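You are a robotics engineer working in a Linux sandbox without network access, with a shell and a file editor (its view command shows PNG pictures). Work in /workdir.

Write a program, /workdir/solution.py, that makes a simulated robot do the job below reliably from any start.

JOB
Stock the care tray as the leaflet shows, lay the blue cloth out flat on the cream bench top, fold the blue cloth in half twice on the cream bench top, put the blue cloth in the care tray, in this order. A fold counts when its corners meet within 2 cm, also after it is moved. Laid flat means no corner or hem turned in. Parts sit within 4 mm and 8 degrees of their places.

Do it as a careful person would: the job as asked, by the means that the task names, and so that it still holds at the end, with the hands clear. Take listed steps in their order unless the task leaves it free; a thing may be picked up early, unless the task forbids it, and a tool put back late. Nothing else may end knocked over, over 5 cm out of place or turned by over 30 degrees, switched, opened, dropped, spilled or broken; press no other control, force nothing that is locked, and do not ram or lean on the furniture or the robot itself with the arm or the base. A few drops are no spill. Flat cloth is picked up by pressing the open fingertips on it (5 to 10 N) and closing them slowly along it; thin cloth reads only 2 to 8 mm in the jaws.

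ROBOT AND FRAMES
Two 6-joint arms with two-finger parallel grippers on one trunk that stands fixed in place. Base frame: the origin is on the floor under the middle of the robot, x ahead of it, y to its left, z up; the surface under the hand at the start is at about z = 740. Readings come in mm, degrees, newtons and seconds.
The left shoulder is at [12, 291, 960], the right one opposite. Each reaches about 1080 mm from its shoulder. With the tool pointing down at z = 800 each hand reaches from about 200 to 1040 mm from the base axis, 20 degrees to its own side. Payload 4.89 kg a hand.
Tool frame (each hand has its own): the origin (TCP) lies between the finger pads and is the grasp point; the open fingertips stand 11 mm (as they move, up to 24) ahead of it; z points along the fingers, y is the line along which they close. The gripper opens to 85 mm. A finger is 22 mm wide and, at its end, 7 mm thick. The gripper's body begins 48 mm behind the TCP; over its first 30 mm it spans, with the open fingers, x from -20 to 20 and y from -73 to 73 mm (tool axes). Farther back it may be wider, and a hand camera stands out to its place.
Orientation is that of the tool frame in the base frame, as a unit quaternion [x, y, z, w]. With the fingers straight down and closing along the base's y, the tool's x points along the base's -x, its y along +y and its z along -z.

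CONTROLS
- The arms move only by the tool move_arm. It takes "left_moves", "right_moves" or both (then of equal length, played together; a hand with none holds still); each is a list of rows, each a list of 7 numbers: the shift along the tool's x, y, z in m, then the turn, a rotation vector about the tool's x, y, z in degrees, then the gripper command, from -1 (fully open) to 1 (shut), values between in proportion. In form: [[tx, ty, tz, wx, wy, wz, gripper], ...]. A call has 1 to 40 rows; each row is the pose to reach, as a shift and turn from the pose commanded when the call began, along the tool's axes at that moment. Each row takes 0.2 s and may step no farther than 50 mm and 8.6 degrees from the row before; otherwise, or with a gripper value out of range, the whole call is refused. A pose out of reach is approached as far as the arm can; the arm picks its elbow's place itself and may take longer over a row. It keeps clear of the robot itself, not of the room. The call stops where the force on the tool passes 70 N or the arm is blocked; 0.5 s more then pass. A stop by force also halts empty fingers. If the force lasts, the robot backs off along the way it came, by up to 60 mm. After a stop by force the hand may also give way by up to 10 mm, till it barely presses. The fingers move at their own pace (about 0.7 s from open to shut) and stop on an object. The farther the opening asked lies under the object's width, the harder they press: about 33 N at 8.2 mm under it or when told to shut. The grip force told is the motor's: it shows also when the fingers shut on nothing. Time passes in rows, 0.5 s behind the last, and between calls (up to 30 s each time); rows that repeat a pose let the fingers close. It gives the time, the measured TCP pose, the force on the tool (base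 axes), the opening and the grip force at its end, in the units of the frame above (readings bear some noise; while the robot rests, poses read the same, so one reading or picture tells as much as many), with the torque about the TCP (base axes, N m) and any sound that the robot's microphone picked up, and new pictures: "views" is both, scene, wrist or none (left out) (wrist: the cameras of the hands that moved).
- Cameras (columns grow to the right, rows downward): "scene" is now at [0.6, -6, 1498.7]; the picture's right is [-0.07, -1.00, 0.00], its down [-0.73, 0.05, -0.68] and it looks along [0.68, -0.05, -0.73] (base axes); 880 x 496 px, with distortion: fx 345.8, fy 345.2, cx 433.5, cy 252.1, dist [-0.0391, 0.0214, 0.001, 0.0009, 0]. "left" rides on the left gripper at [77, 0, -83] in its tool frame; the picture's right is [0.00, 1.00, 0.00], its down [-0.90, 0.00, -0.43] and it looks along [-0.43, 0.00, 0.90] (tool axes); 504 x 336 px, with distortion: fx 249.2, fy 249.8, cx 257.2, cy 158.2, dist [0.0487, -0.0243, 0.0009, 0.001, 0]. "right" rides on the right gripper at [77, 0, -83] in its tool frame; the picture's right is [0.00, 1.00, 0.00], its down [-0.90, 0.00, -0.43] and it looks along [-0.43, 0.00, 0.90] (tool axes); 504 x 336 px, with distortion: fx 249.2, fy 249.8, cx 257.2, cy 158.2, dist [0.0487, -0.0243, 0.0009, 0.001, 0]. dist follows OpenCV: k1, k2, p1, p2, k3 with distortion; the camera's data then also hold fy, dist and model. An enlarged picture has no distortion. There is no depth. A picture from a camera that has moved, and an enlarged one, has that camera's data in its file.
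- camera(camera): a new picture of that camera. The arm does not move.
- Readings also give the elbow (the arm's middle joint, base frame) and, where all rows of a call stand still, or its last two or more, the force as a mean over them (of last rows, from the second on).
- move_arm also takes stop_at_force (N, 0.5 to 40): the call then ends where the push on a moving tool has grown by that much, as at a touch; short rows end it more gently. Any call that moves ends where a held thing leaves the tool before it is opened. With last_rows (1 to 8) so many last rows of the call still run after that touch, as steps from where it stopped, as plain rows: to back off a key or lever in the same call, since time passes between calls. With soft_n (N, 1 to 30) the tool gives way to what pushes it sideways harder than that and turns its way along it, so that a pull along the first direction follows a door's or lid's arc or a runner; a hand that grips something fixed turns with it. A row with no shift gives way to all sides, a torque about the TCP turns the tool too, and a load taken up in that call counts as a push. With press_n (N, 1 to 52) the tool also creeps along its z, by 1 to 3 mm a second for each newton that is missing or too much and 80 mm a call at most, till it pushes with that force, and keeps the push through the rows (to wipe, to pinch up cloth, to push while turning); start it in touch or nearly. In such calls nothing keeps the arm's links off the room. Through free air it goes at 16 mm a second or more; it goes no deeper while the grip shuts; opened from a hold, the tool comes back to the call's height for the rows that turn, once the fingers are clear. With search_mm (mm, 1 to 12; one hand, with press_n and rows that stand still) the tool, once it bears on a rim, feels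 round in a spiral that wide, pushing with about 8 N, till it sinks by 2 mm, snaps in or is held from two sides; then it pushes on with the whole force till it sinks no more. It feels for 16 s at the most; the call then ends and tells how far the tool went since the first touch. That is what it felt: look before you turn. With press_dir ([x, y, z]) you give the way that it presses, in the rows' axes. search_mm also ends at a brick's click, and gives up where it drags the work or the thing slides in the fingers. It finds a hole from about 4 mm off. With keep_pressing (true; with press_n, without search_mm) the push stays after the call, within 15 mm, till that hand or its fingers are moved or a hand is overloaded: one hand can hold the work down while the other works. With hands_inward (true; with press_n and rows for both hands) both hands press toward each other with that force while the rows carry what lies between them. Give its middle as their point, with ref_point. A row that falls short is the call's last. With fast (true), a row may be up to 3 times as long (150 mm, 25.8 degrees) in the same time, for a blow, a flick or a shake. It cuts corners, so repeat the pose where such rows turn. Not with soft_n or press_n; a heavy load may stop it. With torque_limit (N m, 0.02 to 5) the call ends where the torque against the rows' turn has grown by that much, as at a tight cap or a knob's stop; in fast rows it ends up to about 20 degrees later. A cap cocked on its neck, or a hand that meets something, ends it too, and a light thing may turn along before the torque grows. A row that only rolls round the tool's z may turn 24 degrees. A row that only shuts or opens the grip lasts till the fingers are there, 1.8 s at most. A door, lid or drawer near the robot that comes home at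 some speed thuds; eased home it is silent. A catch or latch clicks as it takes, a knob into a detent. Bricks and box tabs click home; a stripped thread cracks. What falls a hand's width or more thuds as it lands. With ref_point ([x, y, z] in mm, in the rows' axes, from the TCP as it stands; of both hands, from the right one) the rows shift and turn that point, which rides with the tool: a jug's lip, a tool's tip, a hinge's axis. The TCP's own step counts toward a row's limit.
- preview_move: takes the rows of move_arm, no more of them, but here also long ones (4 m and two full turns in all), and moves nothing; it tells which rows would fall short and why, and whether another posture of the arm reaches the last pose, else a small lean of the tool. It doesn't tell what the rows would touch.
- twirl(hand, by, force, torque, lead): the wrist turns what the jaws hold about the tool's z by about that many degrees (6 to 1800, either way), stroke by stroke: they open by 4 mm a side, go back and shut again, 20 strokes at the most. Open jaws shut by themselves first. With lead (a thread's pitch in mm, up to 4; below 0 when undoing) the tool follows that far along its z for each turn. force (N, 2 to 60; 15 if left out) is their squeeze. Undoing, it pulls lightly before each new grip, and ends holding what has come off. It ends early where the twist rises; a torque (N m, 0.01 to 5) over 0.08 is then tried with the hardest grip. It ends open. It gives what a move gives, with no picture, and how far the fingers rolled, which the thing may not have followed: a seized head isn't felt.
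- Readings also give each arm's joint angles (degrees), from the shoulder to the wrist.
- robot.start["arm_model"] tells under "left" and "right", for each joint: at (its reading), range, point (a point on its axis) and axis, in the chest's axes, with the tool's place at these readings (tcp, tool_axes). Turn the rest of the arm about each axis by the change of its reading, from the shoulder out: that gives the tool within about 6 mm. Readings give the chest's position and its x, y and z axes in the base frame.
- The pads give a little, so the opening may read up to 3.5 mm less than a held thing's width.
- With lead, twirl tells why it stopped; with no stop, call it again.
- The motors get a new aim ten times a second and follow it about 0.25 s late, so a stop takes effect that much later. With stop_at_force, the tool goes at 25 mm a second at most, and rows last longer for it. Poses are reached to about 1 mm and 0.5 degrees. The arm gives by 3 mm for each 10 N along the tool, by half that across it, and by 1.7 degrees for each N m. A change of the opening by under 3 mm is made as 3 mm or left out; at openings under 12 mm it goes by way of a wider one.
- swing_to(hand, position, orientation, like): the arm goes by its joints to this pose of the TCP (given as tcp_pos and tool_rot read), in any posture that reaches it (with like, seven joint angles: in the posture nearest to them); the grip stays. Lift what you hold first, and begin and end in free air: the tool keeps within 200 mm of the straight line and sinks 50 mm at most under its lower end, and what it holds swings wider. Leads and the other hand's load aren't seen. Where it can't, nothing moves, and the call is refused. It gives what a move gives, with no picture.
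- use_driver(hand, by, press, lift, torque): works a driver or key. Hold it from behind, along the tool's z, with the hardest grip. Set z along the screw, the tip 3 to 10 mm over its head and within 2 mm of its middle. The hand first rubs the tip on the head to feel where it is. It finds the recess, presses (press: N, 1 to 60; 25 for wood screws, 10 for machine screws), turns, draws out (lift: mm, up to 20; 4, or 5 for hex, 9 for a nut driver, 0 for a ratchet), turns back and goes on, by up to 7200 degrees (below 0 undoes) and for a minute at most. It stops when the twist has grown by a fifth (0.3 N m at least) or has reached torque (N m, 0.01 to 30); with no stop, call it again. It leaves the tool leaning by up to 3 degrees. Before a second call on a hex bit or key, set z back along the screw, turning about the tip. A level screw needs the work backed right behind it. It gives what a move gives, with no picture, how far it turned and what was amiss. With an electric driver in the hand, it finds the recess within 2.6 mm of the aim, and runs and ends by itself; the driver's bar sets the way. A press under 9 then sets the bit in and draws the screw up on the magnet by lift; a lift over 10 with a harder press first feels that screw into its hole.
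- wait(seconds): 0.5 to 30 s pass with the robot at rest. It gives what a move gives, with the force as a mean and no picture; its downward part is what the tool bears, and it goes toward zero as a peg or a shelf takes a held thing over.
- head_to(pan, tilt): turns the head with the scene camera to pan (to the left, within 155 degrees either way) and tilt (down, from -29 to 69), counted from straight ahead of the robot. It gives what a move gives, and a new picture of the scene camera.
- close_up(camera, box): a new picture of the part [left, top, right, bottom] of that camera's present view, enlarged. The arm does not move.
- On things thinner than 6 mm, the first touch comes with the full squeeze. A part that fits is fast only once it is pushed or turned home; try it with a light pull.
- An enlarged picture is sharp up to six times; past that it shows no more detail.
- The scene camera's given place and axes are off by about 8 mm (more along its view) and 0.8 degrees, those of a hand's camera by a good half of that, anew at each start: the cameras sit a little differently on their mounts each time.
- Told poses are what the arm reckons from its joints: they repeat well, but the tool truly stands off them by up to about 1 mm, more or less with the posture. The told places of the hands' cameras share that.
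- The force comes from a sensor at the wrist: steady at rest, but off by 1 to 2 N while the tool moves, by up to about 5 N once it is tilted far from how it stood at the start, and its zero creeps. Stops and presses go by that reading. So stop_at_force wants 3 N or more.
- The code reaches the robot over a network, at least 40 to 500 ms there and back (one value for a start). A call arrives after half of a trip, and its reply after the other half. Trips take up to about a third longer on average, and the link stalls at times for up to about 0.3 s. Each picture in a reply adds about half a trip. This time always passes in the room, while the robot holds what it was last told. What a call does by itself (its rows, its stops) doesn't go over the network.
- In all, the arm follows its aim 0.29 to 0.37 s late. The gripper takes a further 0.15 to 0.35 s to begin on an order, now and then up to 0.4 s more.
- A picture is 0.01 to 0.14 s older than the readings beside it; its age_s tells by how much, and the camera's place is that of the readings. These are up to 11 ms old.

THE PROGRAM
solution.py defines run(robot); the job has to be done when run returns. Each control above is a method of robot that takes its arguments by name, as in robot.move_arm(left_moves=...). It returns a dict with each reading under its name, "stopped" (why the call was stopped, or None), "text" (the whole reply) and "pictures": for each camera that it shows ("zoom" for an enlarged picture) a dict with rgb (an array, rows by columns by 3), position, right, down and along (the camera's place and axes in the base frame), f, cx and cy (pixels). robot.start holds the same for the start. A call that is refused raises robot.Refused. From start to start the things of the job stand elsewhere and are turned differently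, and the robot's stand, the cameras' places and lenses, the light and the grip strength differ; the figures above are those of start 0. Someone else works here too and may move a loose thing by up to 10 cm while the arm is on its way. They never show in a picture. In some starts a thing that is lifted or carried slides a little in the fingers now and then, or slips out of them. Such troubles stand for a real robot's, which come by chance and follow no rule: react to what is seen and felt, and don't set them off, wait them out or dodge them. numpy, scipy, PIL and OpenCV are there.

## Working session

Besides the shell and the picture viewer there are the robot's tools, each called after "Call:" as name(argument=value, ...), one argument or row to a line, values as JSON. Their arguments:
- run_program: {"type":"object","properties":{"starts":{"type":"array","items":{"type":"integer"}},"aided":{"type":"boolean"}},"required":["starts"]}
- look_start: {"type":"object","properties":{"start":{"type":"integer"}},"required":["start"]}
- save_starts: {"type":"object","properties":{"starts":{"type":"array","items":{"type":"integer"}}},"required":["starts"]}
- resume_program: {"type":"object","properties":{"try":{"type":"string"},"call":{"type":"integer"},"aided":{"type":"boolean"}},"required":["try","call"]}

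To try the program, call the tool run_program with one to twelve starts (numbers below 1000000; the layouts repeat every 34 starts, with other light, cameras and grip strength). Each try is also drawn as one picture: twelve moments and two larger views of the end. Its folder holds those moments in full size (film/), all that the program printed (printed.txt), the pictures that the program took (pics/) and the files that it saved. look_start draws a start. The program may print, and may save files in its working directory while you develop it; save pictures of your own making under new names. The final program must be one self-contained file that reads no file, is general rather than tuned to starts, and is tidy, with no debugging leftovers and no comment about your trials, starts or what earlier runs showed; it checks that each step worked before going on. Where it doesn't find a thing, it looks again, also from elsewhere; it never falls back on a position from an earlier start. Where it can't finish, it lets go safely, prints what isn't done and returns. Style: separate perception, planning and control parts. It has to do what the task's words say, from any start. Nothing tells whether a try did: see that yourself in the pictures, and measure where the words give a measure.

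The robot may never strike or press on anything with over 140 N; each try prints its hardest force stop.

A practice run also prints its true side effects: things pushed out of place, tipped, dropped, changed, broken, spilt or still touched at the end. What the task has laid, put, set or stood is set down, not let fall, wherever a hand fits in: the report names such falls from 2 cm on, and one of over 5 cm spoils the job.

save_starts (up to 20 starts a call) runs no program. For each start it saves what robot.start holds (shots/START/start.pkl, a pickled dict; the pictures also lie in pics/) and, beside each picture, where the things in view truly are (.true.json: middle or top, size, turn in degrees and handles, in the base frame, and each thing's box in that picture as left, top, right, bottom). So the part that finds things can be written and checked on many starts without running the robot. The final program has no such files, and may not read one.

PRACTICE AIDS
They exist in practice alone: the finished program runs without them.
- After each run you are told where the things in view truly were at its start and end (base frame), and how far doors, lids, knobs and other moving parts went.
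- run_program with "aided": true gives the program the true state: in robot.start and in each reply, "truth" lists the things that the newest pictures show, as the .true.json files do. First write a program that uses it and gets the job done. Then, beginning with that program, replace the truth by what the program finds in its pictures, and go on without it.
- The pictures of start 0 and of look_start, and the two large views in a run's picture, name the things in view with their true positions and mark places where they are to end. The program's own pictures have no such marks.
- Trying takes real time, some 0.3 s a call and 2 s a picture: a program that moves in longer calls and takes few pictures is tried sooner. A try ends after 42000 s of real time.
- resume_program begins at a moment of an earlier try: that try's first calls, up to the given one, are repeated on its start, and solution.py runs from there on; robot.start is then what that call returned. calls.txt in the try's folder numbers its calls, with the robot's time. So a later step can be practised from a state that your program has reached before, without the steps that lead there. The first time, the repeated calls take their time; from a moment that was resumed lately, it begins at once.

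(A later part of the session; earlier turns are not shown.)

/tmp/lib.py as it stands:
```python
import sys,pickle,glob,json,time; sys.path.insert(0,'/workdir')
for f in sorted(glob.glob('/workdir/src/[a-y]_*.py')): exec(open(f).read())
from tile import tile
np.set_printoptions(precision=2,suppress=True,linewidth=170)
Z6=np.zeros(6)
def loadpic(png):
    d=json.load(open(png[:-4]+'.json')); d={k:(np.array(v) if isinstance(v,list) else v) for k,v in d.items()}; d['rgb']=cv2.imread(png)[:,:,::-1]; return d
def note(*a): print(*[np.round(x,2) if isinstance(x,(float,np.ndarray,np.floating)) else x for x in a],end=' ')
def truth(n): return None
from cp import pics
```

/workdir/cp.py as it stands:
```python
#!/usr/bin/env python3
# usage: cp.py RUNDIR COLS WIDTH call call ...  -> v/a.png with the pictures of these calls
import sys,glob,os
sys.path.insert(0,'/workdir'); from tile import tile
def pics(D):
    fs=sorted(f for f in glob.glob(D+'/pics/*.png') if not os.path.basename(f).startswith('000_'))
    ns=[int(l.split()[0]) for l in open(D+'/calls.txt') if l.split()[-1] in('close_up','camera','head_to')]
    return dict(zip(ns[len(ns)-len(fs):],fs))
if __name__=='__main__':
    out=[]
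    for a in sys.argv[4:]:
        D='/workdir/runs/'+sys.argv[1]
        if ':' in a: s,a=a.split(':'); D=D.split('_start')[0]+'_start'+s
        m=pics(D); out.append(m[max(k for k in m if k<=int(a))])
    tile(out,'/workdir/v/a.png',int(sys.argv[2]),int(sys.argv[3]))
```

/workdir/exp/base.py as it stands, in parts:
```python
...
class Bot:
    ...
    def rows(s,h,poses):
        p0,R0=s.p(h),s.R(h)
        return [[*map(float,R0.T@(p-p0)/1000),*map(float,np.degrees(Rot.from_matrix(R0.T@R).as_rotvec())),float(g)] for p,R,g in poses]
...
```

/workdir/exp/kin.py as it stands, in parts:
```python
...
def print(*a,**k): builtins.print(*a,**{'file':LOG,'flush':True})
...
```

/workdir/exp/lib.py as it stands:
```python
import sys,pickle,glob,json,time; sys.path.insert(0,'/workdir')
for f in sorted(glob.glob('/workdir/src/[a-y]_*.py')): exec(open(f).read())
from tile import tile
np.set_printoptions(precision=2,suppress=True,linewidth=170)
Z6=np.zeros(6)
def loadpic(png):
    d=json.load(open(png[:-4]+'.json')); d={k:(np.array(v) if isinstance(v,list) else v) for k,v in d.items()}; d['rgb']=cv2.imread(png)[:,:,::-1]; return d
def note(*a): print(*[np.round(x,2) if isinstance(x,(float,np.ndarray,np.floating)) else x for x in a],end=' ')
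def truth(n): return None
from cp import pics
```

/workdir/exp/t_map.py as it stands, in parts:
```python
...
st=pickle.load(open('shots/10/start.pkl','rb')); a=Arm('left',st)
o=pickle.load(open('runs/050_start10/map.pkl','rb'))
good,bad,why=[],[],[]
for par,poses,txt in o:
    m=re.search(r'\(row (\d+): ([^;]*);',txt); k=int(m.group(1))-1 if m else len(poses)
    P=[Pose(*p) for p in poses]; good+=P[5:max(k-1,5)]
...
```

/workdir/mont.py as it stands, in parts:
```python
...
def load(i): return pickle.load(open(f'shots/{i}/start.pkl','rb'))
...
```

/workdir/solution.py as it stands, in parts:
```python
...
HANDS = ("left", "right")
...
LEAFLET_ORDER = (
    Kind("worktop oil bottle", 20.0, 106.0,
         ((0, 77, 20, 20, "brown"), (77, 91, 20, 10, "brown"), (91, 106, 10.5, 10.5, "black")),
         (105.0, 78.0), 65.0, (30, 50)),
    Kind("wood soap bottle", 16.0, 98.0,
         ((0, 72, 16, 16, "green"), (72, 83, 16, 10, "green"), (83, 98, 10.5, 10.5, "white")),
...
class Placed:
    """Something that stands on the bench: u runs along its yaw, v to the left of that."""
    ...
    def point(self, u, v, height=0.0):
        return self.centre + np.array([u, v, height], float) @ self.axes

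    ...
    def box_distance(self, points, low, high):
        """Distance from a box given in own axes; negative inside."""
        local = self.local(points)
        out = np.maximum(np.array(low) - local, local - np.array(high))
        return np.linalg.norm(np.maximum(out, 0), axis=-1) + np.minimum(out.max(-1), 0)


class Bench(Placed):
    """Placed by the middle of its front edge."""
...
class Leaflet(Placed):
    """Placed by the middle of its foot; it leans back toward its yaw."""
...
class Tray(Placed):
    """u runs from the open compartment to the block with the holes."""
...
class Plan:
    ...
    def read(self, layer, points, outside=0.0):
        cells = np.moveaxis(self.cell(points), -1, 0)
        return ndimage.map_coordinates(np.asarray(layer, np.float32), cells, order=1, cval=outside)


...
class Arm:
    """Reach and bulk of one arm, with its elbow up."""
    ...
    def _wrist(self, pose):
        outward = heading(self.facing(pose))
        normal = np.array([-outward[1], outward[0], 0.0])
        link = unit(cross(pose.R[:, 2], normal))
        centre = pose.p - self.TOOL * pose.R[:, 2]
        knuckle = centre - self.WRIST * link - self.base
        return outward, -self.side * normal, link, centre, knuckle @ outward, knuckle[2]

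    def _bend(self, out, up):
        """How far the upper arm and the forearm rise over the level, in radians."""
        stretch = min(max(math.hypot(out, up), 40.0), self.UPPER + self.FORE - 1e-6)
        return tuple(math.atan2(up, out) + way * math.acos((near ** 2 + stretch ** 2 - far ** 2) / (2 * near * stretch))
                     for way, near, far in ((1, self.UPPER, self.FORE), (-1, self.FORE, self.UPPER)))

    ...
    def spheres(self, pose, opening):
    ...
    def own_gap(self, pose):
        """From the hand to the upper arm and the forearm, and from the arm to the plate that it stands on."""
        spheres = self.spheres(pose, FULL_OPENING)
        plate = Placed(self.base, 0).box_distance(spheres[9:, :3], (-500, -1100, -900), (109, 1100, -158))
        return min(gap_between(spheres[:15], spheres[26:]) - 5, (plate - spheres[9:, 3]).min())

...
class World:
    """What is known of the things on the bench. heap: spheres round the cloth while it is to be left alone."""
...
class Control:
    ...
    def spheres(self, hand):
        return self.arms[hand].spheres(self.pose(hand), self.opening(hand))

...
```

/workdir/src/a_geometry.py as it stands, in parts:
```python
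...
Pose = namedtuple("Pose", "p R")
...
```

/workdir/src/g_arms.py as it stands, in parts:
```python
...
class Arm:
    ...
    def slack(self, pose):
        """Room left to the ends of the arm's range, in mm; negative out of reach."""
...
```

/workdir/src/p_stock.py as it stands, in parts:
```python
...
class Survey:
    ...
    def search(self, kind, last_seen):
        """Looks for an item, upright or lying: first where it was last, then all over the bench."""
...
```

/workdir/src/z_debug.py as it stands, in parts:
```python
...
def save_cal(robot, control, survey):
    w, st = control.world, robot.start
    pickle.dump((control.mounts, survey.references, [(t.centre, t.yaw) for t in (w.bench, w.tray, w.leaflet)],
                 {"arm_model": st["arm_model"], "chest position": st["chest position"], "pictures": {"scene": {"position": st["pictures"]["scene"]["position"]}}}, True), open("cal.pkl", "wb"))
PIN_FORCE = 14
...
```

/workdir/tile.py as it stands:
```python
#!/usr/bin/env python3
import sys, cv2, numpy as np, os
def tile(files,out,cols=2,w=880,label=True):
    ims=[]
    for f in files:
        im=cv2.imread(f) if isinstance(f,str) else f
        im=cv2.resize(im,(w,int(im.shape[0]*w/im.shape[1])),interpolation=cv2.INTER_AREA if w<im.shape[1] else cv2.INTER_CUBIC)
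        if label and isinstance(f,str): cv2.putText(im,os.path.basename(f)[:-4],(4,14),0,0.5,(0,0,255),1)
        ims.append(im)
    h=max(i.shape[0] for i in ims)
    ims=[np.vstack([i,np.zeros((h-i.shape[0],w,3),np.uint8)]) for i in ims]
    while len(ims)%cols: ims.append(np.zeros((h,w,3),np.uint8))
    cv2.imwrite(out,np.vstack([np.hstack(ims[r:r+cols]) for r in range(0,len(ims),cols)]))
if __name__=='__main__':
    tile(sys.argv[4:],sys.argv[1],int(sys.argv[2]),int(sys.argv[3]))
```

View /workdir/v/a.png

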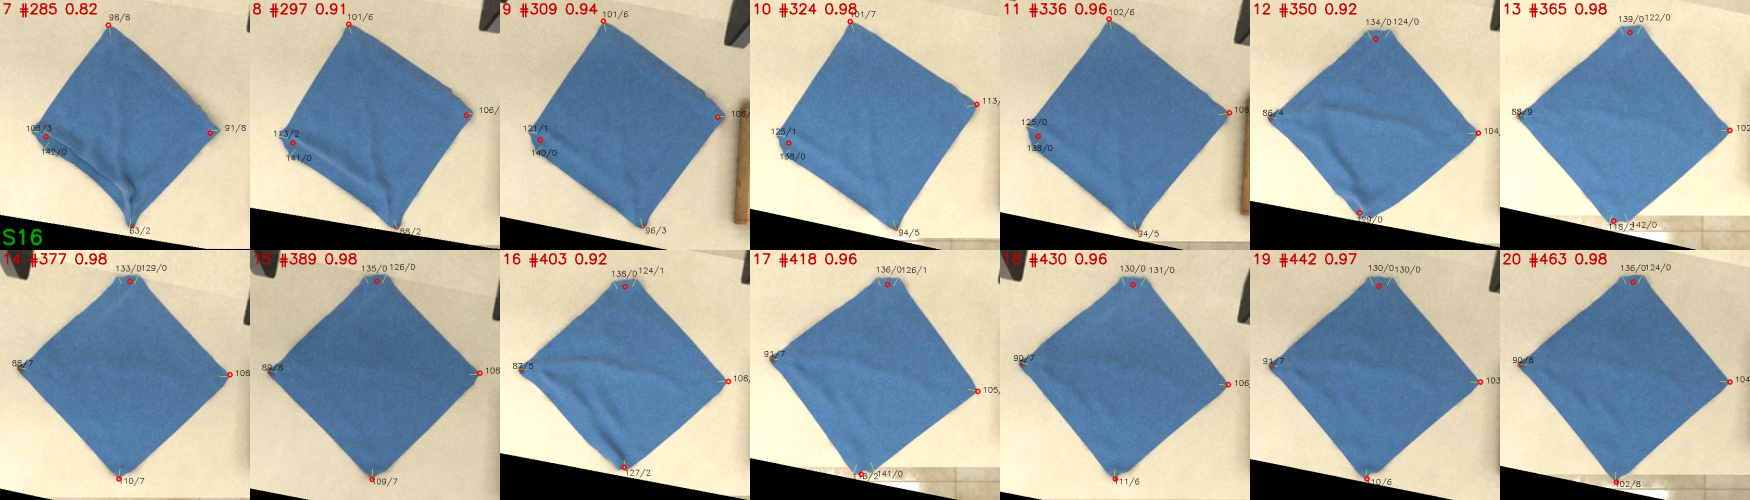

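```bash
cd /workdir && cat exp/m1.py | cut -c1-220; grep -l preview_move runs/0[45]*/solution.py; cat > /tmp/a.py <<'P'
exec(open('/workdir/exp/lib.py').read()); note=lambda *a: None
import re
for s in (12,17,23,15,19,20,13,14,18,21,22):
    cal=pickle.load(open('runs/056_start%d/cal.pkl'%s,'rb')); w=World(); pl=cal[2]; w.bench,w.tray,w.leaflet=Bench(*pl[0]),Tray(*pl[1]),Leaflet(*pl[2]); w.stocked=list(LEAFLET_ORDER)
    arms={h:Arm(h,cal[3]) for h in HANDS}
    for k,l in enumerate([l for l in open('runs/056_start%d/log.txt'%s) if ' CLASP ' in l]):
        C=np.array([w.bench.point(*p) for p in eval(l.split()[4])]); p=(plan_fold if k<2 else plan_stowing)(arms,w,C); txt='%d.%d'%(s,k)
        for h in HANDS:
            a=arms[h]; q=p.going[h][0]
            def nod(pose):
                outward, inward, link, centre, out, up = a._wrist(pose); return math.degrees(math.atan2(link[2], link @ outward) - a._bend(out, up)[1])
            def plate(pose):
                S=a.spheres(pose,85); d=Placed(a.base,0).box_distance(S[9:,:3],(-500,-1100,-900),(109,1100,-158))-S[9:,3]; return '%.0f@%d'%(d.min(),9+d.argmin())
            txt+=' | %s %3.0f/%.0f nod %s plate %s own %.0f'%(h[0],math.degrees(math.asin(q.R[:,2]@w.bench.axes[1])),math.degrees(math.acos(abs(q.R[2,1]))),[round(nod(x)) for x in p.coming[h][1:4]],[plate(x) for x in p.coming[h][1:3]],a.own_gap(p.coming[h][2]))
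        print(txt)
P
python3 /tmp/a.py
```

```text
def run(robot):
    world = World(); c = Control(robot, world); c.rest(); out = []; rng = np.random.default_rng(0); t = time.time()
    while time.time() - t < 400 and len(out) < 700:
        y, skew, cam, tilt, z = rng.uniform(-300, 460), rng.uniform(-45, 45), rng.choice((1, -1)), rng.uniform(5, 45), rng.choice((742, 742, 790))
        cl = Clasp(0, skew, cam, tilt); a = c.arms["left"]
        st = [c.pose("left"), clasp_pose(Placed((660, y, 910), 0), cl._replace(tilt=80)), clasp_pose(Placed((600, y, z), 0), cl)]
        poses = a.between(st[0], st[1], 6) + a.between(st[1], st[2], 6) + [clasp_pose(Placed((x, y, z), 0), cl) for x in range(590, 379, -10)]
        try: r = robot.preview_move(left_moves=c._rows("left", poses, [60] * len(poses)))
        except robot.Refused as e: note("REF", str(e)); continue
        if len(out) < 2: note(list(r))
        out.append(((y, skew, cam, tilt, z), [tuple(p) for p in poses], r["text"]))
    pickle.dump(out, open("map.pkl", "wb")); note(len(out))
runs/050_start10/solution.py
12.0 | l   0/26 nod [183, 187, 182] plate ['21@21', '25@21'] own 25 | r   0/26 nod [133, 136, 136] plate ['26@21', '29@21'] own 29
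17.0 | l  20/26 nod [189, 191, 186] plate ['12@17', '16@17'] own 16 | r  10/26 nod [124, 127, 127] plate ['35@21', '38@21'] own 38
23.0 | l  10/26 nod [183, 186, 182] plate ['24@21', '28@21'] own 28 | r  -0/26 nod [126, 129, 129] plate ['28@21', '30@21'] own 30
15.0 | l   0/40 nod [112, 117, 119] plate ['42@21', '2@21'] own 2 | r -30/46 nod [120, 128, 129] plate ['57@21', '17@21'] own 17
19.0 | l  30/33 nod [176, 179, 175] plate ['4@21', '4@21'] own 4 | r  10/33 nod [119, 122, 123] plate ['16@21', '2@21'] own 2
20.0 | l  30/33 nod [175, 179, 175] plate ['2@21', '2@21'] own 2 | r   0/40 nod [97, 101, 102] plate ['58@21', '28@21'] own 28
13.0 | l  -0/26 nod [175, 178, 174] plate ['68@16', '71@16'] own 71 | r  -0/26 nod [127, 130, 130] plate ['74@21', '78@21'] own 78
13.1 | l -10/26 nod [164, 168, 165] plate ['75@21', '79@21'] own 74 | r  -0/26 nod [128, 131, 130] plate ['74@21', '77@21'] own 77
13.2 | l  -0/26 nod [157, 161, 159] plate ['71@21', '75@21'] own 63 | r  -0/26 nod [129, 132, 132] plate ['74@21', '77@21'] own 77
14.0 | l  10/40 nod [143, 149, 148] plate ['35@21', '4@21'] own 4 | r   0/40 nod [123, 128, 128] plate ['44@21', '14@21'] own 14
14.1 | l -10/40 nod [140, 145, 145] plate ['35@21', '10@21'] own 10 | r   0/40 nod [123, 128, 128] plate ['44@21', '14@21'] own 14
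14.2 | l -10/40 nod [142, 148, 147] plate ['34@21', '9@21'] own 9 | r   0/40 nod [121, 126, 127] plate ['44@21', '15@21'] own 15
18.0 | l  30/33 nod [176, 180, 176] plate ['4@21', '4@21'] own 4 | r  10/33 nod [118, 122, 122] plate ['16@21', '3@21'] own 3
18.1 | l  10/46 nod [141, 148, 146] plate ['59@21', '27@21'] own 27 | r  20/26 nod [136, 139, 139] plate ['0@21', '4@21'] own 4
18.2 | l  10/46 nod [141, 148, 146] plate ['59@21', '27@21'] own 27 | r  20/26 nod [137, 140, 140] plate ['0@21', '4@21'] own 4
21.0 | l   0/26 nod [172, 175, 172] plate ['70@21', '74@21'] own 67 | r  10/26 nod [143, 146, 145] plate ['78@21', '82@21'] own 78
21.1 | l   0/26 nod [152, 155, 154] plate ['71@21', '75@21'] own 64 | r  10/26 nod [143, 147, 146] plate ['78@21', '82@21'] own 77
21.2 | l -10/26 nod [160, 164, 162] plate ['75@21', '79@21'] own 73 | r   0/26 nod [133, 136, 136] plate ['73@21', '76@21'] own 75
22.0 | l  40/40 nod [159, 164, 160] plate ['32@21', '28@21'] own 18 | r  10/33 nod [114, 118, 118] plate ['17@21', '2@21'] own 2
22.1 | l  10/46 nod [141, 148, 146] plate ['58@21', '26@21'] own 26 | r  20/26 nod [137, 140, 140] plate ['-1@21', '2@21'] own 2
22.2 | l  10/46 nod [139, 147, 145] plate ['59@21', '27@21'] own 27 | r  10/33 nod [118, 122, 122] plate ['15@21', '1@21'] own 1
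```

```bash
cd /workdir && cat > /tmp/a.py <<'P'
exec(open('/workdir/exp/lib.py').read()); note=lambda *a: None
import re
M=pickle.load(open('runs/050_start10/map.pkl','rb')); st=pickle.load(open('runs/046_start10/cal.pkl','rb'))[3]; a=Arm('left',st)
print(st['arm_model']['left']['range'],st['arm_model']['right']['range'], a.base)
seen=set(); rows=[]
for par,poses,text in M:
    m=re.search(r'row (\d+): ([^;]*)',text); key=m.group(2)[:18] if m else 'ok'
    if key not in seen: seen.add(key); print(key,'::',text[:420].replace('\n',' / '))
    k=int(m.group(1)) if m else len(poses)+1
    for i,p in enumerate(poses[:k]):
        if i>=11:
            pose=Pose(*p); outward, inward, link, centre, out, up = a._wrist(pose)
            S=a.spheres(pose,85); d=Placed(a.base,0).box_distance(S[9:,:3],(-500,-1100,-900),(109,1100,-158))-S[9:,3]
            rows.append((key if i==k-1 else 'ok',math.degrees(math.atan2(link[2], link @ outward) - a._bend(out, up)[1]),a.slack(pose),a.own_gap(pose),i,d.argmin()+9,pose.p[1]))
for key in seen:
    R=np.array([r[1:] for r in rows if r[0]==key and (r[4]>11)])
    if len(R): print(key,len(R),'nod',np.percentile(R[:,0],[0,5,50,95,100]).round(),'slack',np.percentile(R[:,1],[0,50,95,100]).round(),'own',np.percentile(R[:,2],[0,1,50,80,95,100]).round())
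print(np.array([r[1:] for r in rows if r[0].startswith('the arm would') and r[3]>0 and r[4]>11]).round())
P
python3 /tmp/a.py
```

```text
[[-170.0, 170.0], [-95.0, 112.0], [0.0, 0.0], [2.0, 164.0], [-66.0, 273.0], [-170.0, 170.0], [-175.0, 175.0]] [[-170.0, 170.0], [-95.0, 112.0], [0.0, 0.0], [2.0, 164.0], [-66.0, 273.0], [-170.0, 170.0], [-175.0, 175.0]] [ 59.9 420.1 960.1]
joint 4 at its end :: left hand would fall short: row 12, 13, 14, 15, 16, 17, 18, 19, 20, 21, 22, 23, 24, 25, 26, 27, 28, 29, 30, 31, 32, 33, 34 (row 12: joint 4 at its end (1 is at the shoulder); short by 25.0 mm and 10.0 degrees; no clear posture reaches the last pose from here; it does with the tool turned by [11.0, 28.0, -1.0] degrees about the base axes)
the arm would meet :: left hand would fall short: row 25, 26, 27, 28, 29, 30, 31, 32, 33, 34 (row 25: the arm would meet the robot's body; short by 9.0 mm and 0.0 degrees; no clear posture reaches the last pose from here; it does with the tool turned by [-7.0, 12.0, 5.0] degrees about the base axes)
ok :: every row is in reach
joint 3 at its end :: left hand would fall short: row 6, 7, 8, 21, 22, 23, 24, 25, 26, 27, 28, 29, 30, 31, 32, 33, 34 (row 6: joint 3 at its end (1 is at the shoulder); short by 67.0 mm and 7.0 degrees; no clear posture reaches the last pose from here)
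joint 5 at its end :: left hand would fall short: row 26, 27, 28, 29, 30, 31, 32, 33, 34 (row 26: joint 5 at its end (1 is at the shoulder); short by 12.0 mm and 1.0 degrees; no clear posture reaches the last pose from here; it does with the tool turned by [-13.0, 27.0, 2.0] degrees about the base axes)
joint 6 at its end :: left hand would fall short: row 27, 28, 29, 30, 31, 32, 33, 34 (row 27: joint 6 at its end (1 is at the shoulder); short by 7.0 mm and 0.0 degrees; another posture of the arm reaches the last pose)
joint 6 at its end 19 nod [ 12.  20.  42.  83. 101.] slack [-55. -39. -36. -33.] own [  2.   6.  69. 121. 130. 131.]
ok 6537 nod [ 13.  48. 140. 177. 186.] slack [-76.  97. 246. 304.] own [-39. -20.  47.  83. 110. 141.]
the arm would meet 431 nod [ 16.  71. 152. 180. 185.] slack [-69.  57. 220. 293.] own [-39. -32.  -9.   1.  44. 116.]
joint 5 at its end 4 nod [ 87.  91. 121. 134. 134.] slack [-63. -58. -56. -56.] own [-39. -39. -19.  11.  30.  36.]
joint 4 at its end 76 nod [184. 184. 185. 186. 188.] slack [ 18.  99. 184. 200.] own [-42. -39.  27.  61.  84. 109.]
[[ 162.  -58.   45.   33.   21.  170.]
 [ 168.   -2.    7.   19.   17.  294.]
 [ 163.  -17.   25.   20.   17.  370.]
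 [ 160.    1.   10.   20.   17.  250.]
 [ 170.  -21.   28.   18.   17.  364.]
 [  36.    8.   95.   27.   20. -157.]
 [ 170.   -6.    3.   23.   21.  316.]
 [  96.  -63.   86.   22.   16.  375.]
 [  46.  108.  116.   25.   21. -199.]
 [ 158.  -65.   60.   22.   16.  343.]
 [ 182.   23.    4.   18.   17.  380.]
 [ 170.    3.   11.   20.   17.  257.]
 [ 160.  263.    0.   29.   24. -235.]
 [  57.   56.   38.   28.   21. -129.]
 [ 174.  -23.    3.   25.   21.  322.]
 [  82.   85.   44.   27.   21. -170.]
 [ 167.  -35.   33.   19.   16.  444.]
 [ 176.   -6.    9.   20.   17.  235.]
 [ 157.   -3.    7.   17.   17.  414.]
 [  91.  -34.   39.   22.   16.  389.]
 [  75.  156.   50.   24.   21. -290.]
 [ 173.  -26.    9.   25.   21.  245.]
 [ 173.   50.    1.   14.   17.  364.]
 [ 167.   30.    5.   18.   17.  256.]
 [ 175.   24.    8.   19.   17.  244.]
 [ 170.    0.   11.   23.   21.  390.]
 [ 137.  -63.   59.   21.   16.  332.]
 [ 175.   18.   10.   21.   16.  212.]
 [ 123.  -24.    5.   16.   17.  346.]
 [ 175.   -9.   29.   19.   16.  330.]
 [  43.   84.   58.   32.   25.  -86.]
 [ 173.   48.    2.   16.   17.  295.]
 [ 184.   26.    9.   20.   16.  350.]
 [ 156.  -58.   51.   20.   16.  393.]
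 [  66.   92.   40.   24.   21. -210.]
 [ 176.   25.    4.   26.   16.  135.]
 [  39.  -17.   70.   28.   22. -122.]
 [ 170.    3.   10.   18.   17.  353.]
 [ 168.    6.   10.   19.   17.  270.]
 [ 175.   16.    4.   24.   21.  164.]
 [ 161.  -28.   33.   25.   21.  167.]
 [ 167.   -3.   23.   22.   21.  384.]
 [ 134.  -69.   78.   21.   16.  412.]
 [ 173.   16.    6.   19.   17.  258.]
 [  85.   58.   22.   21.   21. -222.]
 [ 173.    9.   10.   19.   17.  281.]
 [  83.  147.   68.   29.   21. -212.]
 [ 148.  -65.   70.   21.   16.  390.]
 [  19.  -11.   43.   26.   24.  -50.]
 [ 125.  -57.   55.   21.   16.  326.]
 [ 162.  -11.    0.   27.   21.  240.]
 [  23.   81.   56.   32.   23.  -78.]
 [ 137.  -40.   28.   21.   16.  344.]
 [  90.  -55.   62.   24.   16.  453.]
 [ 170.  -20.   10.   17.   17.  391.]
 [  35.  -38.    6.   30.   24.  146.]
 [ 168.    8.   10.   23.   16.  185.]
 [ 152.  -14.   13.   18.   17.  378.]
 [ 154.   -0.   10.   21.   17.  234.]
 [  46.   88.   74.   30.   22. -109.]
 [ 177.   49.    1.   16.   17.  299.]
 [ 110.  189.    3.   31.   21. -148.]
 [ 153.  -30.   26.   18.   16.  344.]
 [ 174.   -3.    8.   22.   17.  435.]
 [  55.   53.   74.   29.   21. -139.]
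 [  26.  -60.    4.   33.   23.  452.]
 [  86.   20.    9.   20.   21. -244.]
 [ 153.   18.    1.   27.   21.  185.]
 [  72.   11.   22.   27.   21. -130.]
 [ 171.   -3.   17.   22.   16.  399.]
 [  65.  118.   67.   32.   21. -136.]
 [ 180.   17.    1.   18.   17.  354.]
 [  60.  -58.   88.   29.   24.  404.]
 [ 157.  219.    0.   28.   24. -268.]
 [  87.  166.   59.   26.   21. -262.]
 [ 154.  -26.   16.   19.   16.  422.]
 [ 172.   -1.   10.   19.   17.  377.]
 [ 173.   -8.   12.   24.   21.  162.]
 [ 170.    1.   11.   23.   21.  195.]
 [ 177.   -6.   13.   21.   21.  249.]
 [ 144.  -30.   24.   20.   16.  341.]
 [ 172.  -24.   23.   24.   21.  415.]
 [ 165.  -38.   36.   19.   16.  357.]
 [ 180.    3.   14.   18.   17.  286.]
 [ 128.   -0.    3.   14.   17.  432.]
 [ 173.   28.    3.   17.   17.  265.]
 [ 167.  -29.   11.   30.   21.  267.]
 [ 140.  -42.   29.   21.   16.  346.]
 [  95.  153.   38.   29.   21. -234.]
 [ 185.   59.    9.   21.   17.  189.]
 [ 167.  -17.   24.   22.   16.  204.]
 [ 157.  -56.   48.   20.   16.  361.]
 [  16.   66.   44.   31.   24.  -92.]]
```

```bash
cd /workdir && sed -n 1,98p src/p_stock.py; grep -n "def \|^class " src/p_stock.py | sed -n '8,60p' | cut -c1-90; grep -n "    def run" -A32 src/p_stock.py
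```

```text
# ======================================================================================
# The steps of the job
# ======================================================================================

class Survey:
    """Finds the things and keeps the world up to date."""

    def __init__(self, control):
        self.control, self.world, self.references = control, control.world, {}

    def reference(self, view):
        if view.camera not in self.references:
            self.references[view.camera] = bench_colour(view)
        return bench_colour_in(view, self.references[view.camera])

    def first_look(self):
        control, world = self.control, self.world
        control.rest()
        world.bench = find_bench(control.turn_head((720, 0, BENCH_Z)))
        view = control.turn_head(world.bench.point(250, -100))
        world.leaflet = find_leaflet(view, world.bench, self.reference(view))
        self.find_tray()
        self.calibrate()
        view = control.look("scene")
        world.bench = find_bench(view)
        world.leaflet = find_leaflet(view, world.bench, self.reference(view))

    def find_tray(self):
        """From the head, and from other angles of the head if it is not seen at once."""
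        control, world = self.control, self.world
        for aside in (None, -300, 300):
            view = control.look("scene") if aside is None else control.turn_head(world.bench.point(250, aside))
            rough = spot_tray(view, world.bench, self.reference(view))
            if rough is None:
                continue
            close = control.enlarge(view, rough.centre, 200)
            if not world.empty_holes():
                yaw = rough.yaw if abs(wrap(rough.yaw - world.tray.yaw)) < 90 else rough.yaw + 180
                world.tray = Tray(rough.centre, yaw)
                return
            score, tray = max((match_holes(close, Tray(rough.centre, rough.yaw + turn), world.empty_holes(), 25, 7)
                               for turn in (0, 180)), key=lambda match: match[0])
            if score > 0.3:
                world.tray = fit_tray([close], [tray], world.empty_holes(), control.mounts)[0]
                return
        raise Trouble("the care tray was not found")

    def calibrate(self):
        """Finds how the cameras sit on their mounts from several views of the tray."""
        control, world = self.control, self.world
        tray, views, guesses = world.tray, [], []
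        corners = [tray.point(u, v, 35) for u in (-155, 155) for v in (-112, 112)]
        for hand in HANDS:
            arm = control.arms[hand]
            target = tray.point(45, 0, 35)
            facing = bearing(target - arm.base)
            for turn, distance, sight in ((-85, 290, (-18, 0)), (-40, 400, (-15, 20)), (0, 250, (-18, 0)),
                                          (0, 430, (-30, 0)), (40, 400, (-15, -20)), (85, 290, (-18, 0))):
                pose = arm.viewpoint(target, distance, facing + turn, sight)
                if pose is None or pose.p[2] < BENCH_Z + 150 or control.travel(hand, pose, FULL_OPENING):
                    continue
                whole = control.look(hand)
                view = control.enlarge(whole, corners, 12)
                score, guess = match_holes(view, tray, LEAFLET_ORDER, 40, 4)
                if score > 0.3:
                    views.append(view)
                    guesses.append(guess)
                if distance > 420 or hand not in self.references:
                    self.references[hand] = bench_colour(whole)
            control.rest([hand])
        cameras = [hand for hand in HANDS if sum(view.camera == hand for view in views) >= 2]
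        if not cameras:
            raise Trouble("the hand cameras did not see the care tray")
        world.tray, control.mounts, _ = fit_tray(views, guesses, LEAFLET_ORDER, control.mounts, cameras)
        close = control.look_closely("scene", corners, 20)
        guess = match_holes(close, tray, LEAFLET_ORDER, 25, 4)[1]
        control.mounts = fit_tray([close], [guess], LEAFLET_ORDER, control.mounts, ["scene"], world.tray)[1]

    def spot_items(self, view, kinds, plan):
        """Notes those of the kinds that the view shows upright on the bench."""
        for kind in kinds:
            score, item = spot_item(view, self.reference(view), kind, self.world.resting_places(plan, kind))
            if score > 0.5:
                self.world.items[kind] = item

    def find_items(self):
        """Looks over the bench round the tray from the head."""
        control, world = self.control, self.world
        whole = control.look("scene")
        cloth = spot_cloth(whole, self.reference(whole), world.bench)
        world.heap = None if cloth is None else cloth[::15] + UP * 5
        middle = world.bench.local(world.tray.centre)[1]
        corners = [world.bench.point(u, middle + v, z) for u in (0, 560) for v in (-560, 260) for z in (0, 110)]
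        view = control.enlarge(whole, corners)
        self.spot_items(view, world.empty_holes(), Plan(np.min(corners, 0), np.max(corners, 0), BENCH_Z, 3.5))

88:    def find_items(self):
99:    def overlook(self, target, distance=380, sights=(-25, -5)):
112:    def search(self, kind, last_seen):
134:    def measure(self, hand, known, search, whole=None):
148:    def check_tray(self, hand):
163:    def watch_tray(self, view):
178:class Handling:
181:    def __init__(self, control, survey):
185:    def take(self, hand, item, pose_for):
207:    def close_on(self, hand, item):
215:    def gripping(self, hand):
220:    def look_at_load(self, hand):
225:    def check_load(self, hand):
239:    def carry(self, hand, goal):
252:    def holding_over(self, hand, foot, axes):
256:    def put_down(self, hand):
266:    def let_go(self, hand, kind):
271:    def take_upright(self, item, grasp):
274:    def relay(self, item):
286:    def right(self, item):
302:class Stocking(Handling):
305:    def run(self):
314:    def attempt(self, kind):
343:    def inspect(self, hand, kind):
369:    def seat(self, kind, grasp):
373:        def over(height):
402:    def is_seated(self, hand, kind):
410:    def turn_label(self, kind, turn):
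305:    def run(self):
306-        self.survey.find_items()
307-        for kind in self.world.empty_holes():
308-            if kind not in self.world.items:
309-                self.survey.search(kind, None)
310-        for kind in self.world.empty_holes():
311-            if not any(self.attempt(kind) for _ in range(9)):
312-                raise Trouble(f"the {kind.name} is not in its hole")
313-
314-    def attempt(self, kind):
315-        control, world = self.control, self.world
316-        item = world.items.get(kind) or self.survey.search(kind, self.last_seen.get(kind))
317-        if not item:
318-            raise Trouble(f"the {kind.name} was not found")
319-        if not upright(item):
320-            self.right(item)
321-            return False
322-        seat = world.tray.hole(kind, Tray.FLOOR)
323-        plans = plan_grasps(control.arms, world, item, seat)
324-        if not plans:
325-            self.relay(item)
326-            return False
327-        hand = plans[0].hand
328-        control.rest([OTHER[hand]])
329-        label = self.inspect(hand, kind)
330-        if kind not in world.items:
331-            return False
332-        turn = None if label is None else wrap(world.tray.yaw - 90 - label)
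333-        plans = plan_grasps({hand: control.arms[hand]}, world, world.items[kind], seat, turn)
334-        if not plans or not self.take_upright(world.items[kind], plans[0]) or not self.seat(kind, plans[0]):
335-            return False
336-        if turn is not None:
337-            self.turn_label(kind, wrap(turn - (plans[0].seat_yaw - plans[0].yaw)))
```

```bash
cd /workdir && sed -n '148,176p;402,409p' src/p_stock.py; grep -n "def spot_tray" -A24 src/d_room.py; grep -n "def match_holes" -A3 src/d_room.py;  grep -n "def fit_tray" -A4 src/d_room.py; grep -h -E "agrees|tray" runs/0{46,56}_start*/log.txt | awk '$3=="agrees"{n++; if($4>0.1*$5) print FILENAME,$0} $3!="agrees"{c[$3" "$4]++} END{print n; for(k in c) if (c[k]>0 && m++<5) print k,c[k]}'
```

```text
    def check_tray(self, hand):
        """Measures the tray again from a hand near it, also if it has been moved. False if it is not seen."""
        control, world = self.control, self.world
        whole, empty = control.look(hand), world.empty_holes()
        for guess in (world.tray, None):
            guess = guess or match_holes(whole, world.tray, empty, 120, 20)[1]
            view = control.enlarge(whole, [guess.point(u, v, 30) for u in (40, 155) for v in (-112, 112)], 10)
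            tray, _, share = fit_tray([view], [guess], empty, control.mounts)
            t = truth("care tray")
            note("tray", share, tray.point(105, 0) - world.tray.point(105, 0), tray.yaw, t and (tray.centre - t["centre"], t["yaw"]))
            if share > 0.15:
                world.tray = tray
                return True
        return False

    def watch_tray(self, view):
        """Finds the stocked tray anew if the view shows that it has been moved. True if it had to."""
        control, world = self.control, self.world
        if tray_unmoved(view, self.reference(view), world.tray):
            return False
        control.rest()
        self.find_tray()
        hand = self.overlook(world.tray.centre, 420, (-8, -25))
        if hand:
            above = control.look(hand)
            world.tray = match_border(above, self.reference(above), world.tray)
        t = truth("care tray"); note("TRAY ANEW", world.tray.centre, world.tray.yaw, t and (t["centre"], t["yaw"]))
        return True

    def is_seated(self, hand, kind):
        seated = Item(kind, self.world.tray.hole(kind, Tray.FLOOR), UP)
        view = self.control.look_closely(hand, [seated.foot, seated.foot + UP * kind.height], kind.radius + 15)
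        item, share = fit_item(view, seated, (1, 1, 3), 0.7, BENCH_Z + Tray.BLOCK_TOP + 3)
        good = share > 0.55 and norm(item.foot - seated.foot) < 5.5
        if not good or share < 0.75: note("seated", share, item.foot - seated.foot, item.axis)
        return good

133:def spot_tray(view, bench, reference):
134-    """The tray's rough place, as a wooden oblong; which end holds the block is left open."""
135-    plan = Plan(bench.point(-40, -BENCH_WIDTH / 2), bench.point(620, BENCH_WIDTH / 2), BENCH_Z + 25, 5.0)
136-    wood = (likeness(shades(view.colours(plan.points), reference), "wood") > 0.2) * 1.0
137-    (u, v), step = Tray.HALF, 10
138-    inside = patch(np.arange(5 - u, u, step), np.arange(5 - v, v, step))
139-    around = np.vstack([patch((-u - 20, u + 20), np.arange(-v, v, step)),
140-                        patch(np.arange(-u, u, step), (-v - 25, v + 25))])
141-    score, place, yaw = best_placing(plan, ((wood, inside), (1 - wood, around)), np.arange(0, 180, 3),
142-                                     bench.inset(plan.points) > 60)
143-    return Tray(at(place, BENCH_Z), yaw) if score > 0.7 else None
144-
145-
146-def tray_border(inset, height):
147-    """Points round the tray in its own axes."""
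148-    u, v = np.array(Tray.HALF) - inset
149-    flat = np.vstack([patch((-u, u), np.linspace(-100, 100, 14)), patch(np.linspace(-140, 140, 20), (-v, v))])
150-    return np.column_stack([flat, [height] * len(flat)])
151-
152-
153-def tray_unmoved(view, reference, tray):
154-    """Whether the view, as far as it goes, shows no bench just inside the tray's border and no wood just outside it."""
155-    def shown(inset, height, colour):
156-        points = tray.centre + tray_border(inset, height) @ tray.axes
157-        return view.shows(points) & (likeness(shades(view.colours(points), reference), colour) > 0.3)
174:def match_holes(view, guess, empty, slack, turn):
175-    """Moves the guess by up to slack and turn so that the empty holes fall on dark discs."""
176-    plan = Plan.around(guess.centre, 190 + slack, guess.centre[2] + Tray.BLOCK_TOP, 1.0)
177-    light = tones(view.colours(plan.points)).mean(-1)
191:def fit_tray(views, guesses, empty, mounts, cameras=(), known=None):
192-    """Fits the tray's edges to the views, each with its own first guess, and the mounts of the named cameras.
193-
194-    A known tray stays where it is. Returns the tray, the mounts and the share of the edges that were found."""
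195-    local, outward, rims = Tray.outline(empty)
-   408 #248 agrees 11 105
-   582 #366 agrees 28 202
-   376 #244 agrees 15 111
205
tray 0.46 7
tray 0.28 3
tray 0.55 3
tray 0.37 1
tray 0.56 1
```

```bash
cd /workdir && wc -l src/*.py && cat mk.sh res.sh lg.sh && cat exp/w1.py exp/g1.py && cat src/z_debug.py
```

```text
    92 src/a_geometry.py
   136 src/b_things.py
   125 src/c_view.py
   229 src/d_room.py
   180 src/e_items.py
   179 src/f_cloth.py
   221 src/g_arms.py
   109 src/h_grasps.py
   308 src/i_cloth_plans.py
   191 src/j_fold_plans.py
   124 src/m_control.py
   429 src/p_stock.py
   356 src/q_cloth.py
   100 src/z_debug.py
  2779 total
#!/bin/bash
cd /workdir; cat src/[a-x]_*.py src/z_debug.py exp/$1.py > solution.py; python3 -c "exec(open('solution.py').read().replace('open(\"log.txt\"','open(\"/dev/null\"'))" && date
#!/bin/bash
# usage: res.sh NAME RUNDIR... : build solution.py for resuming; calibrations of all given runs are embedded
cd /workdir; N=$1; shift
python3 - "$@" > exp/_pre.py <<'P'
import sys,pickle,base64
out=[]
for r in sys.argv[1:]:
    s=int(r.split('_start')[1]); cal=pickle.load(open('runs/%s/cal.pkl'%r,'rb'))
    if len(cal)>3: st=cal[3]
    else:
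        st=pickle.load(open('shots/%d/start.pkl'%s,'rb')); st={'arm_model':st['arm_model'],'chest position':st['chest position'],'pictures':{'scene':{'position':st['pictures']['scene']['position']}}}
    out.append((cal[:3],st,cal[4] if len(cal)>4 else False))
print('import base64\nPRE=pickle.loads(base64.b64decode(%r))'%base64.b64encode(pickle.dumps(out)))
print('''
class Proxy:
    def __init__(self, robot, start): self._r, self.start = robot, start
    def __getattr__(self, k): return getattr(self._r, k)
def resumed(robot):
    T = robot.head_to(pan=-5, tilt=48)["truth"]
    c = [t for t in T if t["name"] == "care tray" and "centre" in t][0]
    (mounts, refs, pl), st, stocked = min(PRE, key=lambda e: apart(e[0][2][1][0], c["centre"]) * 0.1 + abs(wrap(e[0][2][1][1] - c["yaw"])))
    world = World(); control = Control(Proxy(robot, {**robot.start, **st}), world); survey = Survey(control); _N[0] = 1
    control.mounts, survey.references = mounts, refs
    world.bench, world.tray, world.leaflet = Bench(*pl[0]), Tray(at(c["centre"], BENCH_Z), c["yaw"]), Leaflet(*pl[2])
    control.rest(); T = control.call("camera", camera="scene")["truth"]
    for k in LEAFLET_ORDER:
        t = truth(k.name)
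        if stocked: world.stocked.append(k)
        elif t: world.items[k] = Item(k, at(t["centre"], BENCH_Z), UP)
    return control, survey
''')
P
cat exp/_pre.py exp/$N.py > exp/_all.py; ./mk.sh _all
#!/bin/bash
# usage: lg.sh RUN PATTERN [NLINES]  : filtered logs
cd /workdir; for d in runs/$1; do echo "== ${d#runs/}"; grep -E "$2" $d/log.txt | grep -v "^ *File\|STOP stopped in row .* the force on the tool ch" | sed -E 's/\.0*([], )])/\1/g; s/(worktop|wood|beeswax|touch-up) //; s/^ +//' | cut -c1-${W:-130} | tail -${3:-100}; done
def run(robot):
    world = World(); control = Control(robot, world); survey = Survey(control)
    try:
        survey.first_look(); Stocking(control, survey).run(); save_cal(robot, control, survey); note("STOCKED")
        f = Folding(control, survey)
        o = f.lay_flat(); b = f.world.bench
        o, _ = f.fold(o, [b.yaw + 150, b.yaw + 210], 480)
        o, turned = f.fold(o, [b.yaw + 90, b.yaw - 90], 400)
        f.stow(o, b.yaw + turned)
        control.rest()
    except Exception:
        note(traceback.format_exc())
def run(robot):
    try:
        control, survey = resumed(robot); f = Folding(control, survey)
        o = f.lay_flat(); b = f.world.bench
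        o, _ = f.fold(o, [b.yaw + 150, b.yaw + 210], 480)
        o, turned = f.fold(o, [b.yaw + 90, b.yaw - 90], 400)
        f.stow(o, b.yaw + turned)
    except Exception:
        note(traceback.format_exc())


import traceback, pickle, time
_LOG = open("log.txt", "w")
_C = []
def _fmt(a):
    if isinstance(a, (float, np.floating)): return "%.2f" % a if abs(a) < 10 else "%.1f" % a
    if isinstance(a, np.ndarray): return np.array2string(a, precision=1, suppress_small=True, separator=",", max_line_width=300).replace(" ", "").replace("\n", "")
    if isinstance(a, (tuple, list)): return "(" + " ".join(_fmt(x) for x in a) + ")"
    return str(a)
def note(*a):
    print("%5.0f" % (_C[0].state["clock"] if _C else 0), "#%d" % _N[0], *map(_fmt, a), file=_LOG, flush=True)
_N = [0]
_call = Control.call
def _logged(self, control, **k):
    if not _C: _C.append(self)
    r = _call(self, control, **k); _N[0] += 1
    if r.get("stopped"): note("   STOP", r["stopped"][:150])
    if "sound" in r.get("text", "") or "thud" in r.get("text", ""): note("   SOUND", [l for l in r["text"].split("\n") if "sound" in l or "thud" in l])
    return r
Control.call = _logged
_play = Control.play
def _played(self, paths, openings=None, **o):
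    r = _play(self, paths, openings, **o)
    if r == "fell short": note("   SHORT", {h: _fmt(self.pose(h).p - p[-1].p) for h, p in paths.items()}, [l for l in self.state["text"].split("\n") if not l.startswith(("left_", "right_", "chest", "head", "clock"))])
    return r
Control.play = _played
_travel = Control.travel
def _travelled(self, hand, goal, *a, **k):
    r = _travel(self, hand, goal, *a, **k)
    if r == "no clear way": note("   NOWAY", hand, self.pose(hand).p, goal.p)
    return r
Control.travel = _travelled
def truth(name):
    for t in _C[0].state.get("truth") or []:
        if t["name"] == name and "centre" in t: return t
ROUNDS = 10
_S = [0]
def cloth_truth():
    t = truth("blue cloth")
    if not t: return None
    return t
def show(outline, views):
    _S[0] += 1
    plan = Plan.around(outline.centre, 240, BENCH_Z + 2, 1.0)
    im = np.full(plan.points.shape, np.nan)
    for v in views: im = np.where(np.isnan(im), v.colours(plan.points), im)
    im = np.ascontiguousarray((np.nan_to_num(im) * 1.3).clip(0, 255)[::-1, ::-1, ::-1].astype(np.uint8))
    px = lambda p: (int(479 - plan.cell(p)[1]), int(479 - plan.cell(p)[0]))
    for t in outline.tips:
        cv2.line(im, px(t.point), px(t.point + heading(t.inward) * 16), (0, 255, 255), 1)
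        cv2.putText(im, "%d/%d" % (t.angle, t.squareness * 10), px(t.point - heading(t.inward) * 12), 0, 0.5, (0, 0, 0), 1)
    t = cloth_truth(); txt = "%d #%d" % (_S[0], _N[0])
    if t:
        for i, c in enumerate(t["own_corners"]): cv2.circle(im, px(c), 4, (0, 0, 255), 2 if c[2] < 747 else 1)
        txt += " " + str(t.get("lies_open", ""))
        note("TRUE", t.get("lies_open"), np.array(t["own_corners"]))
    if outline.area > 0.78 * 290 ** 2:
        C = outline.corners()
        note("FACT", outline.area / 290 ** 2, t and t["lies_open"], "sides", np.array(side_lengths(C)).round(), "skew", apart(*C[::2]) - apart(*C[1::2]), "blunt", np.array([outline.bluntness(c) for c in C]).round())
    cv2.putText(im, txt, (4, 26), 0, 0.9, (0, 0, 200), 2)
    cv2.imwrite("cl_%02d.png" % _S[0], im)
    pickle.dump((outline, t), open("cl_%02d.pkl" % _S[0], "wb")) if False else np.save("cl_%02d.npy" % _S[0], outline.points)
def hang(): pass
def own():
    t = truth("blue cloth"); return np.array(t["own_corners"], float) if t else None
def drawn(before, firsts):
    if before is None: return
    _C[0].look("left"); now = own()
    if now is None: return
    f = Placed((firsts["left"].p + firsts["right"].p) / 2, bearing(firsts["left"].p - firsts["right"].p) - 90)
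    note("drawn", f.local(before)[:, :2].round(), "du", (f.local(now) - f.local(before))[:, 0].round())
def hung():
    c = _C[0]
    if c.state.get("truth") is None: return
    m = (c.pose("left").p + c.pose("right").p) / 2; c.look_closely("scene", m - UP * 70, 170)
    if own() is not None: note("PIC", _N[0], "hang", Placed(m, bearing(c.pose("left").p - m) - 90).local(own()).round())
def report(tag, frame, outline):
    C = own(); Q, miss = outline.quadrangle(); K = outline.corners(); k = int(np.argmax([(Q[i] + Q[(i + 1) % 4]) @ frame.axes[0] for i in range(4)]))
    sil = ("sil", np.roll(side_lengths(Q), -k).round(), np.roll(side_lengths(K), -k).round(), miss.max(), outline.area / 290 ** 2)
    if C is None: return note("GAP", tag, *sil)
    L = frame.local(C); D = np.linalg.norm(C[:, None] - C[None], axis=2)
    pairs = sorted((D[i, j], i, j) for i in range(4) for j in range(i))
    if pairs[2][0] > 100:
        out = []
        for d, i, j in sorted(pairs[:2], key=lambda p: -L[p[1], 1]):
            lo, hi = sorted((i, j), key=lambda k: C[k, 2]); out.append((round(d), (L[hi] - L[lo]).round()))
        note("GAP", tag, out, *sil)
    else:
        o = np.argsort(C[:, 2], kind="stable"); note("GAP", tag, round(D.max()), o, (L[o] - L[o[0]])[1:].round(), *sil)
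    pickle.dump((tag, frame.centre, frame.yaw, outline.points, C), open("gap_%02d.pkl" % _S[0], "wb"))
def save_cal(robot, control, survey):
    w, st = control.world, robot.start
    pickle.dump((control.mounts, survey.references, [(t.centre, t.yaw) for t in (w.bench, w.tray, w.leaflet)],
                 {"arm_model": st["arm_model"], "chest position": st["chest position"], "pictures": {"scene": {"position": st["pictures"]["scene"]["position"]}}}, True), open("cal.pkl", "wb"))
PIN_FORCE = 14
def bl(fresh=False):
    if _C[0].state.get("truth") is None: return None
    if fresh: _C[0].look("left")
    o = own(); return None if o is None else _C[0].world.bench.local(o).round()
```

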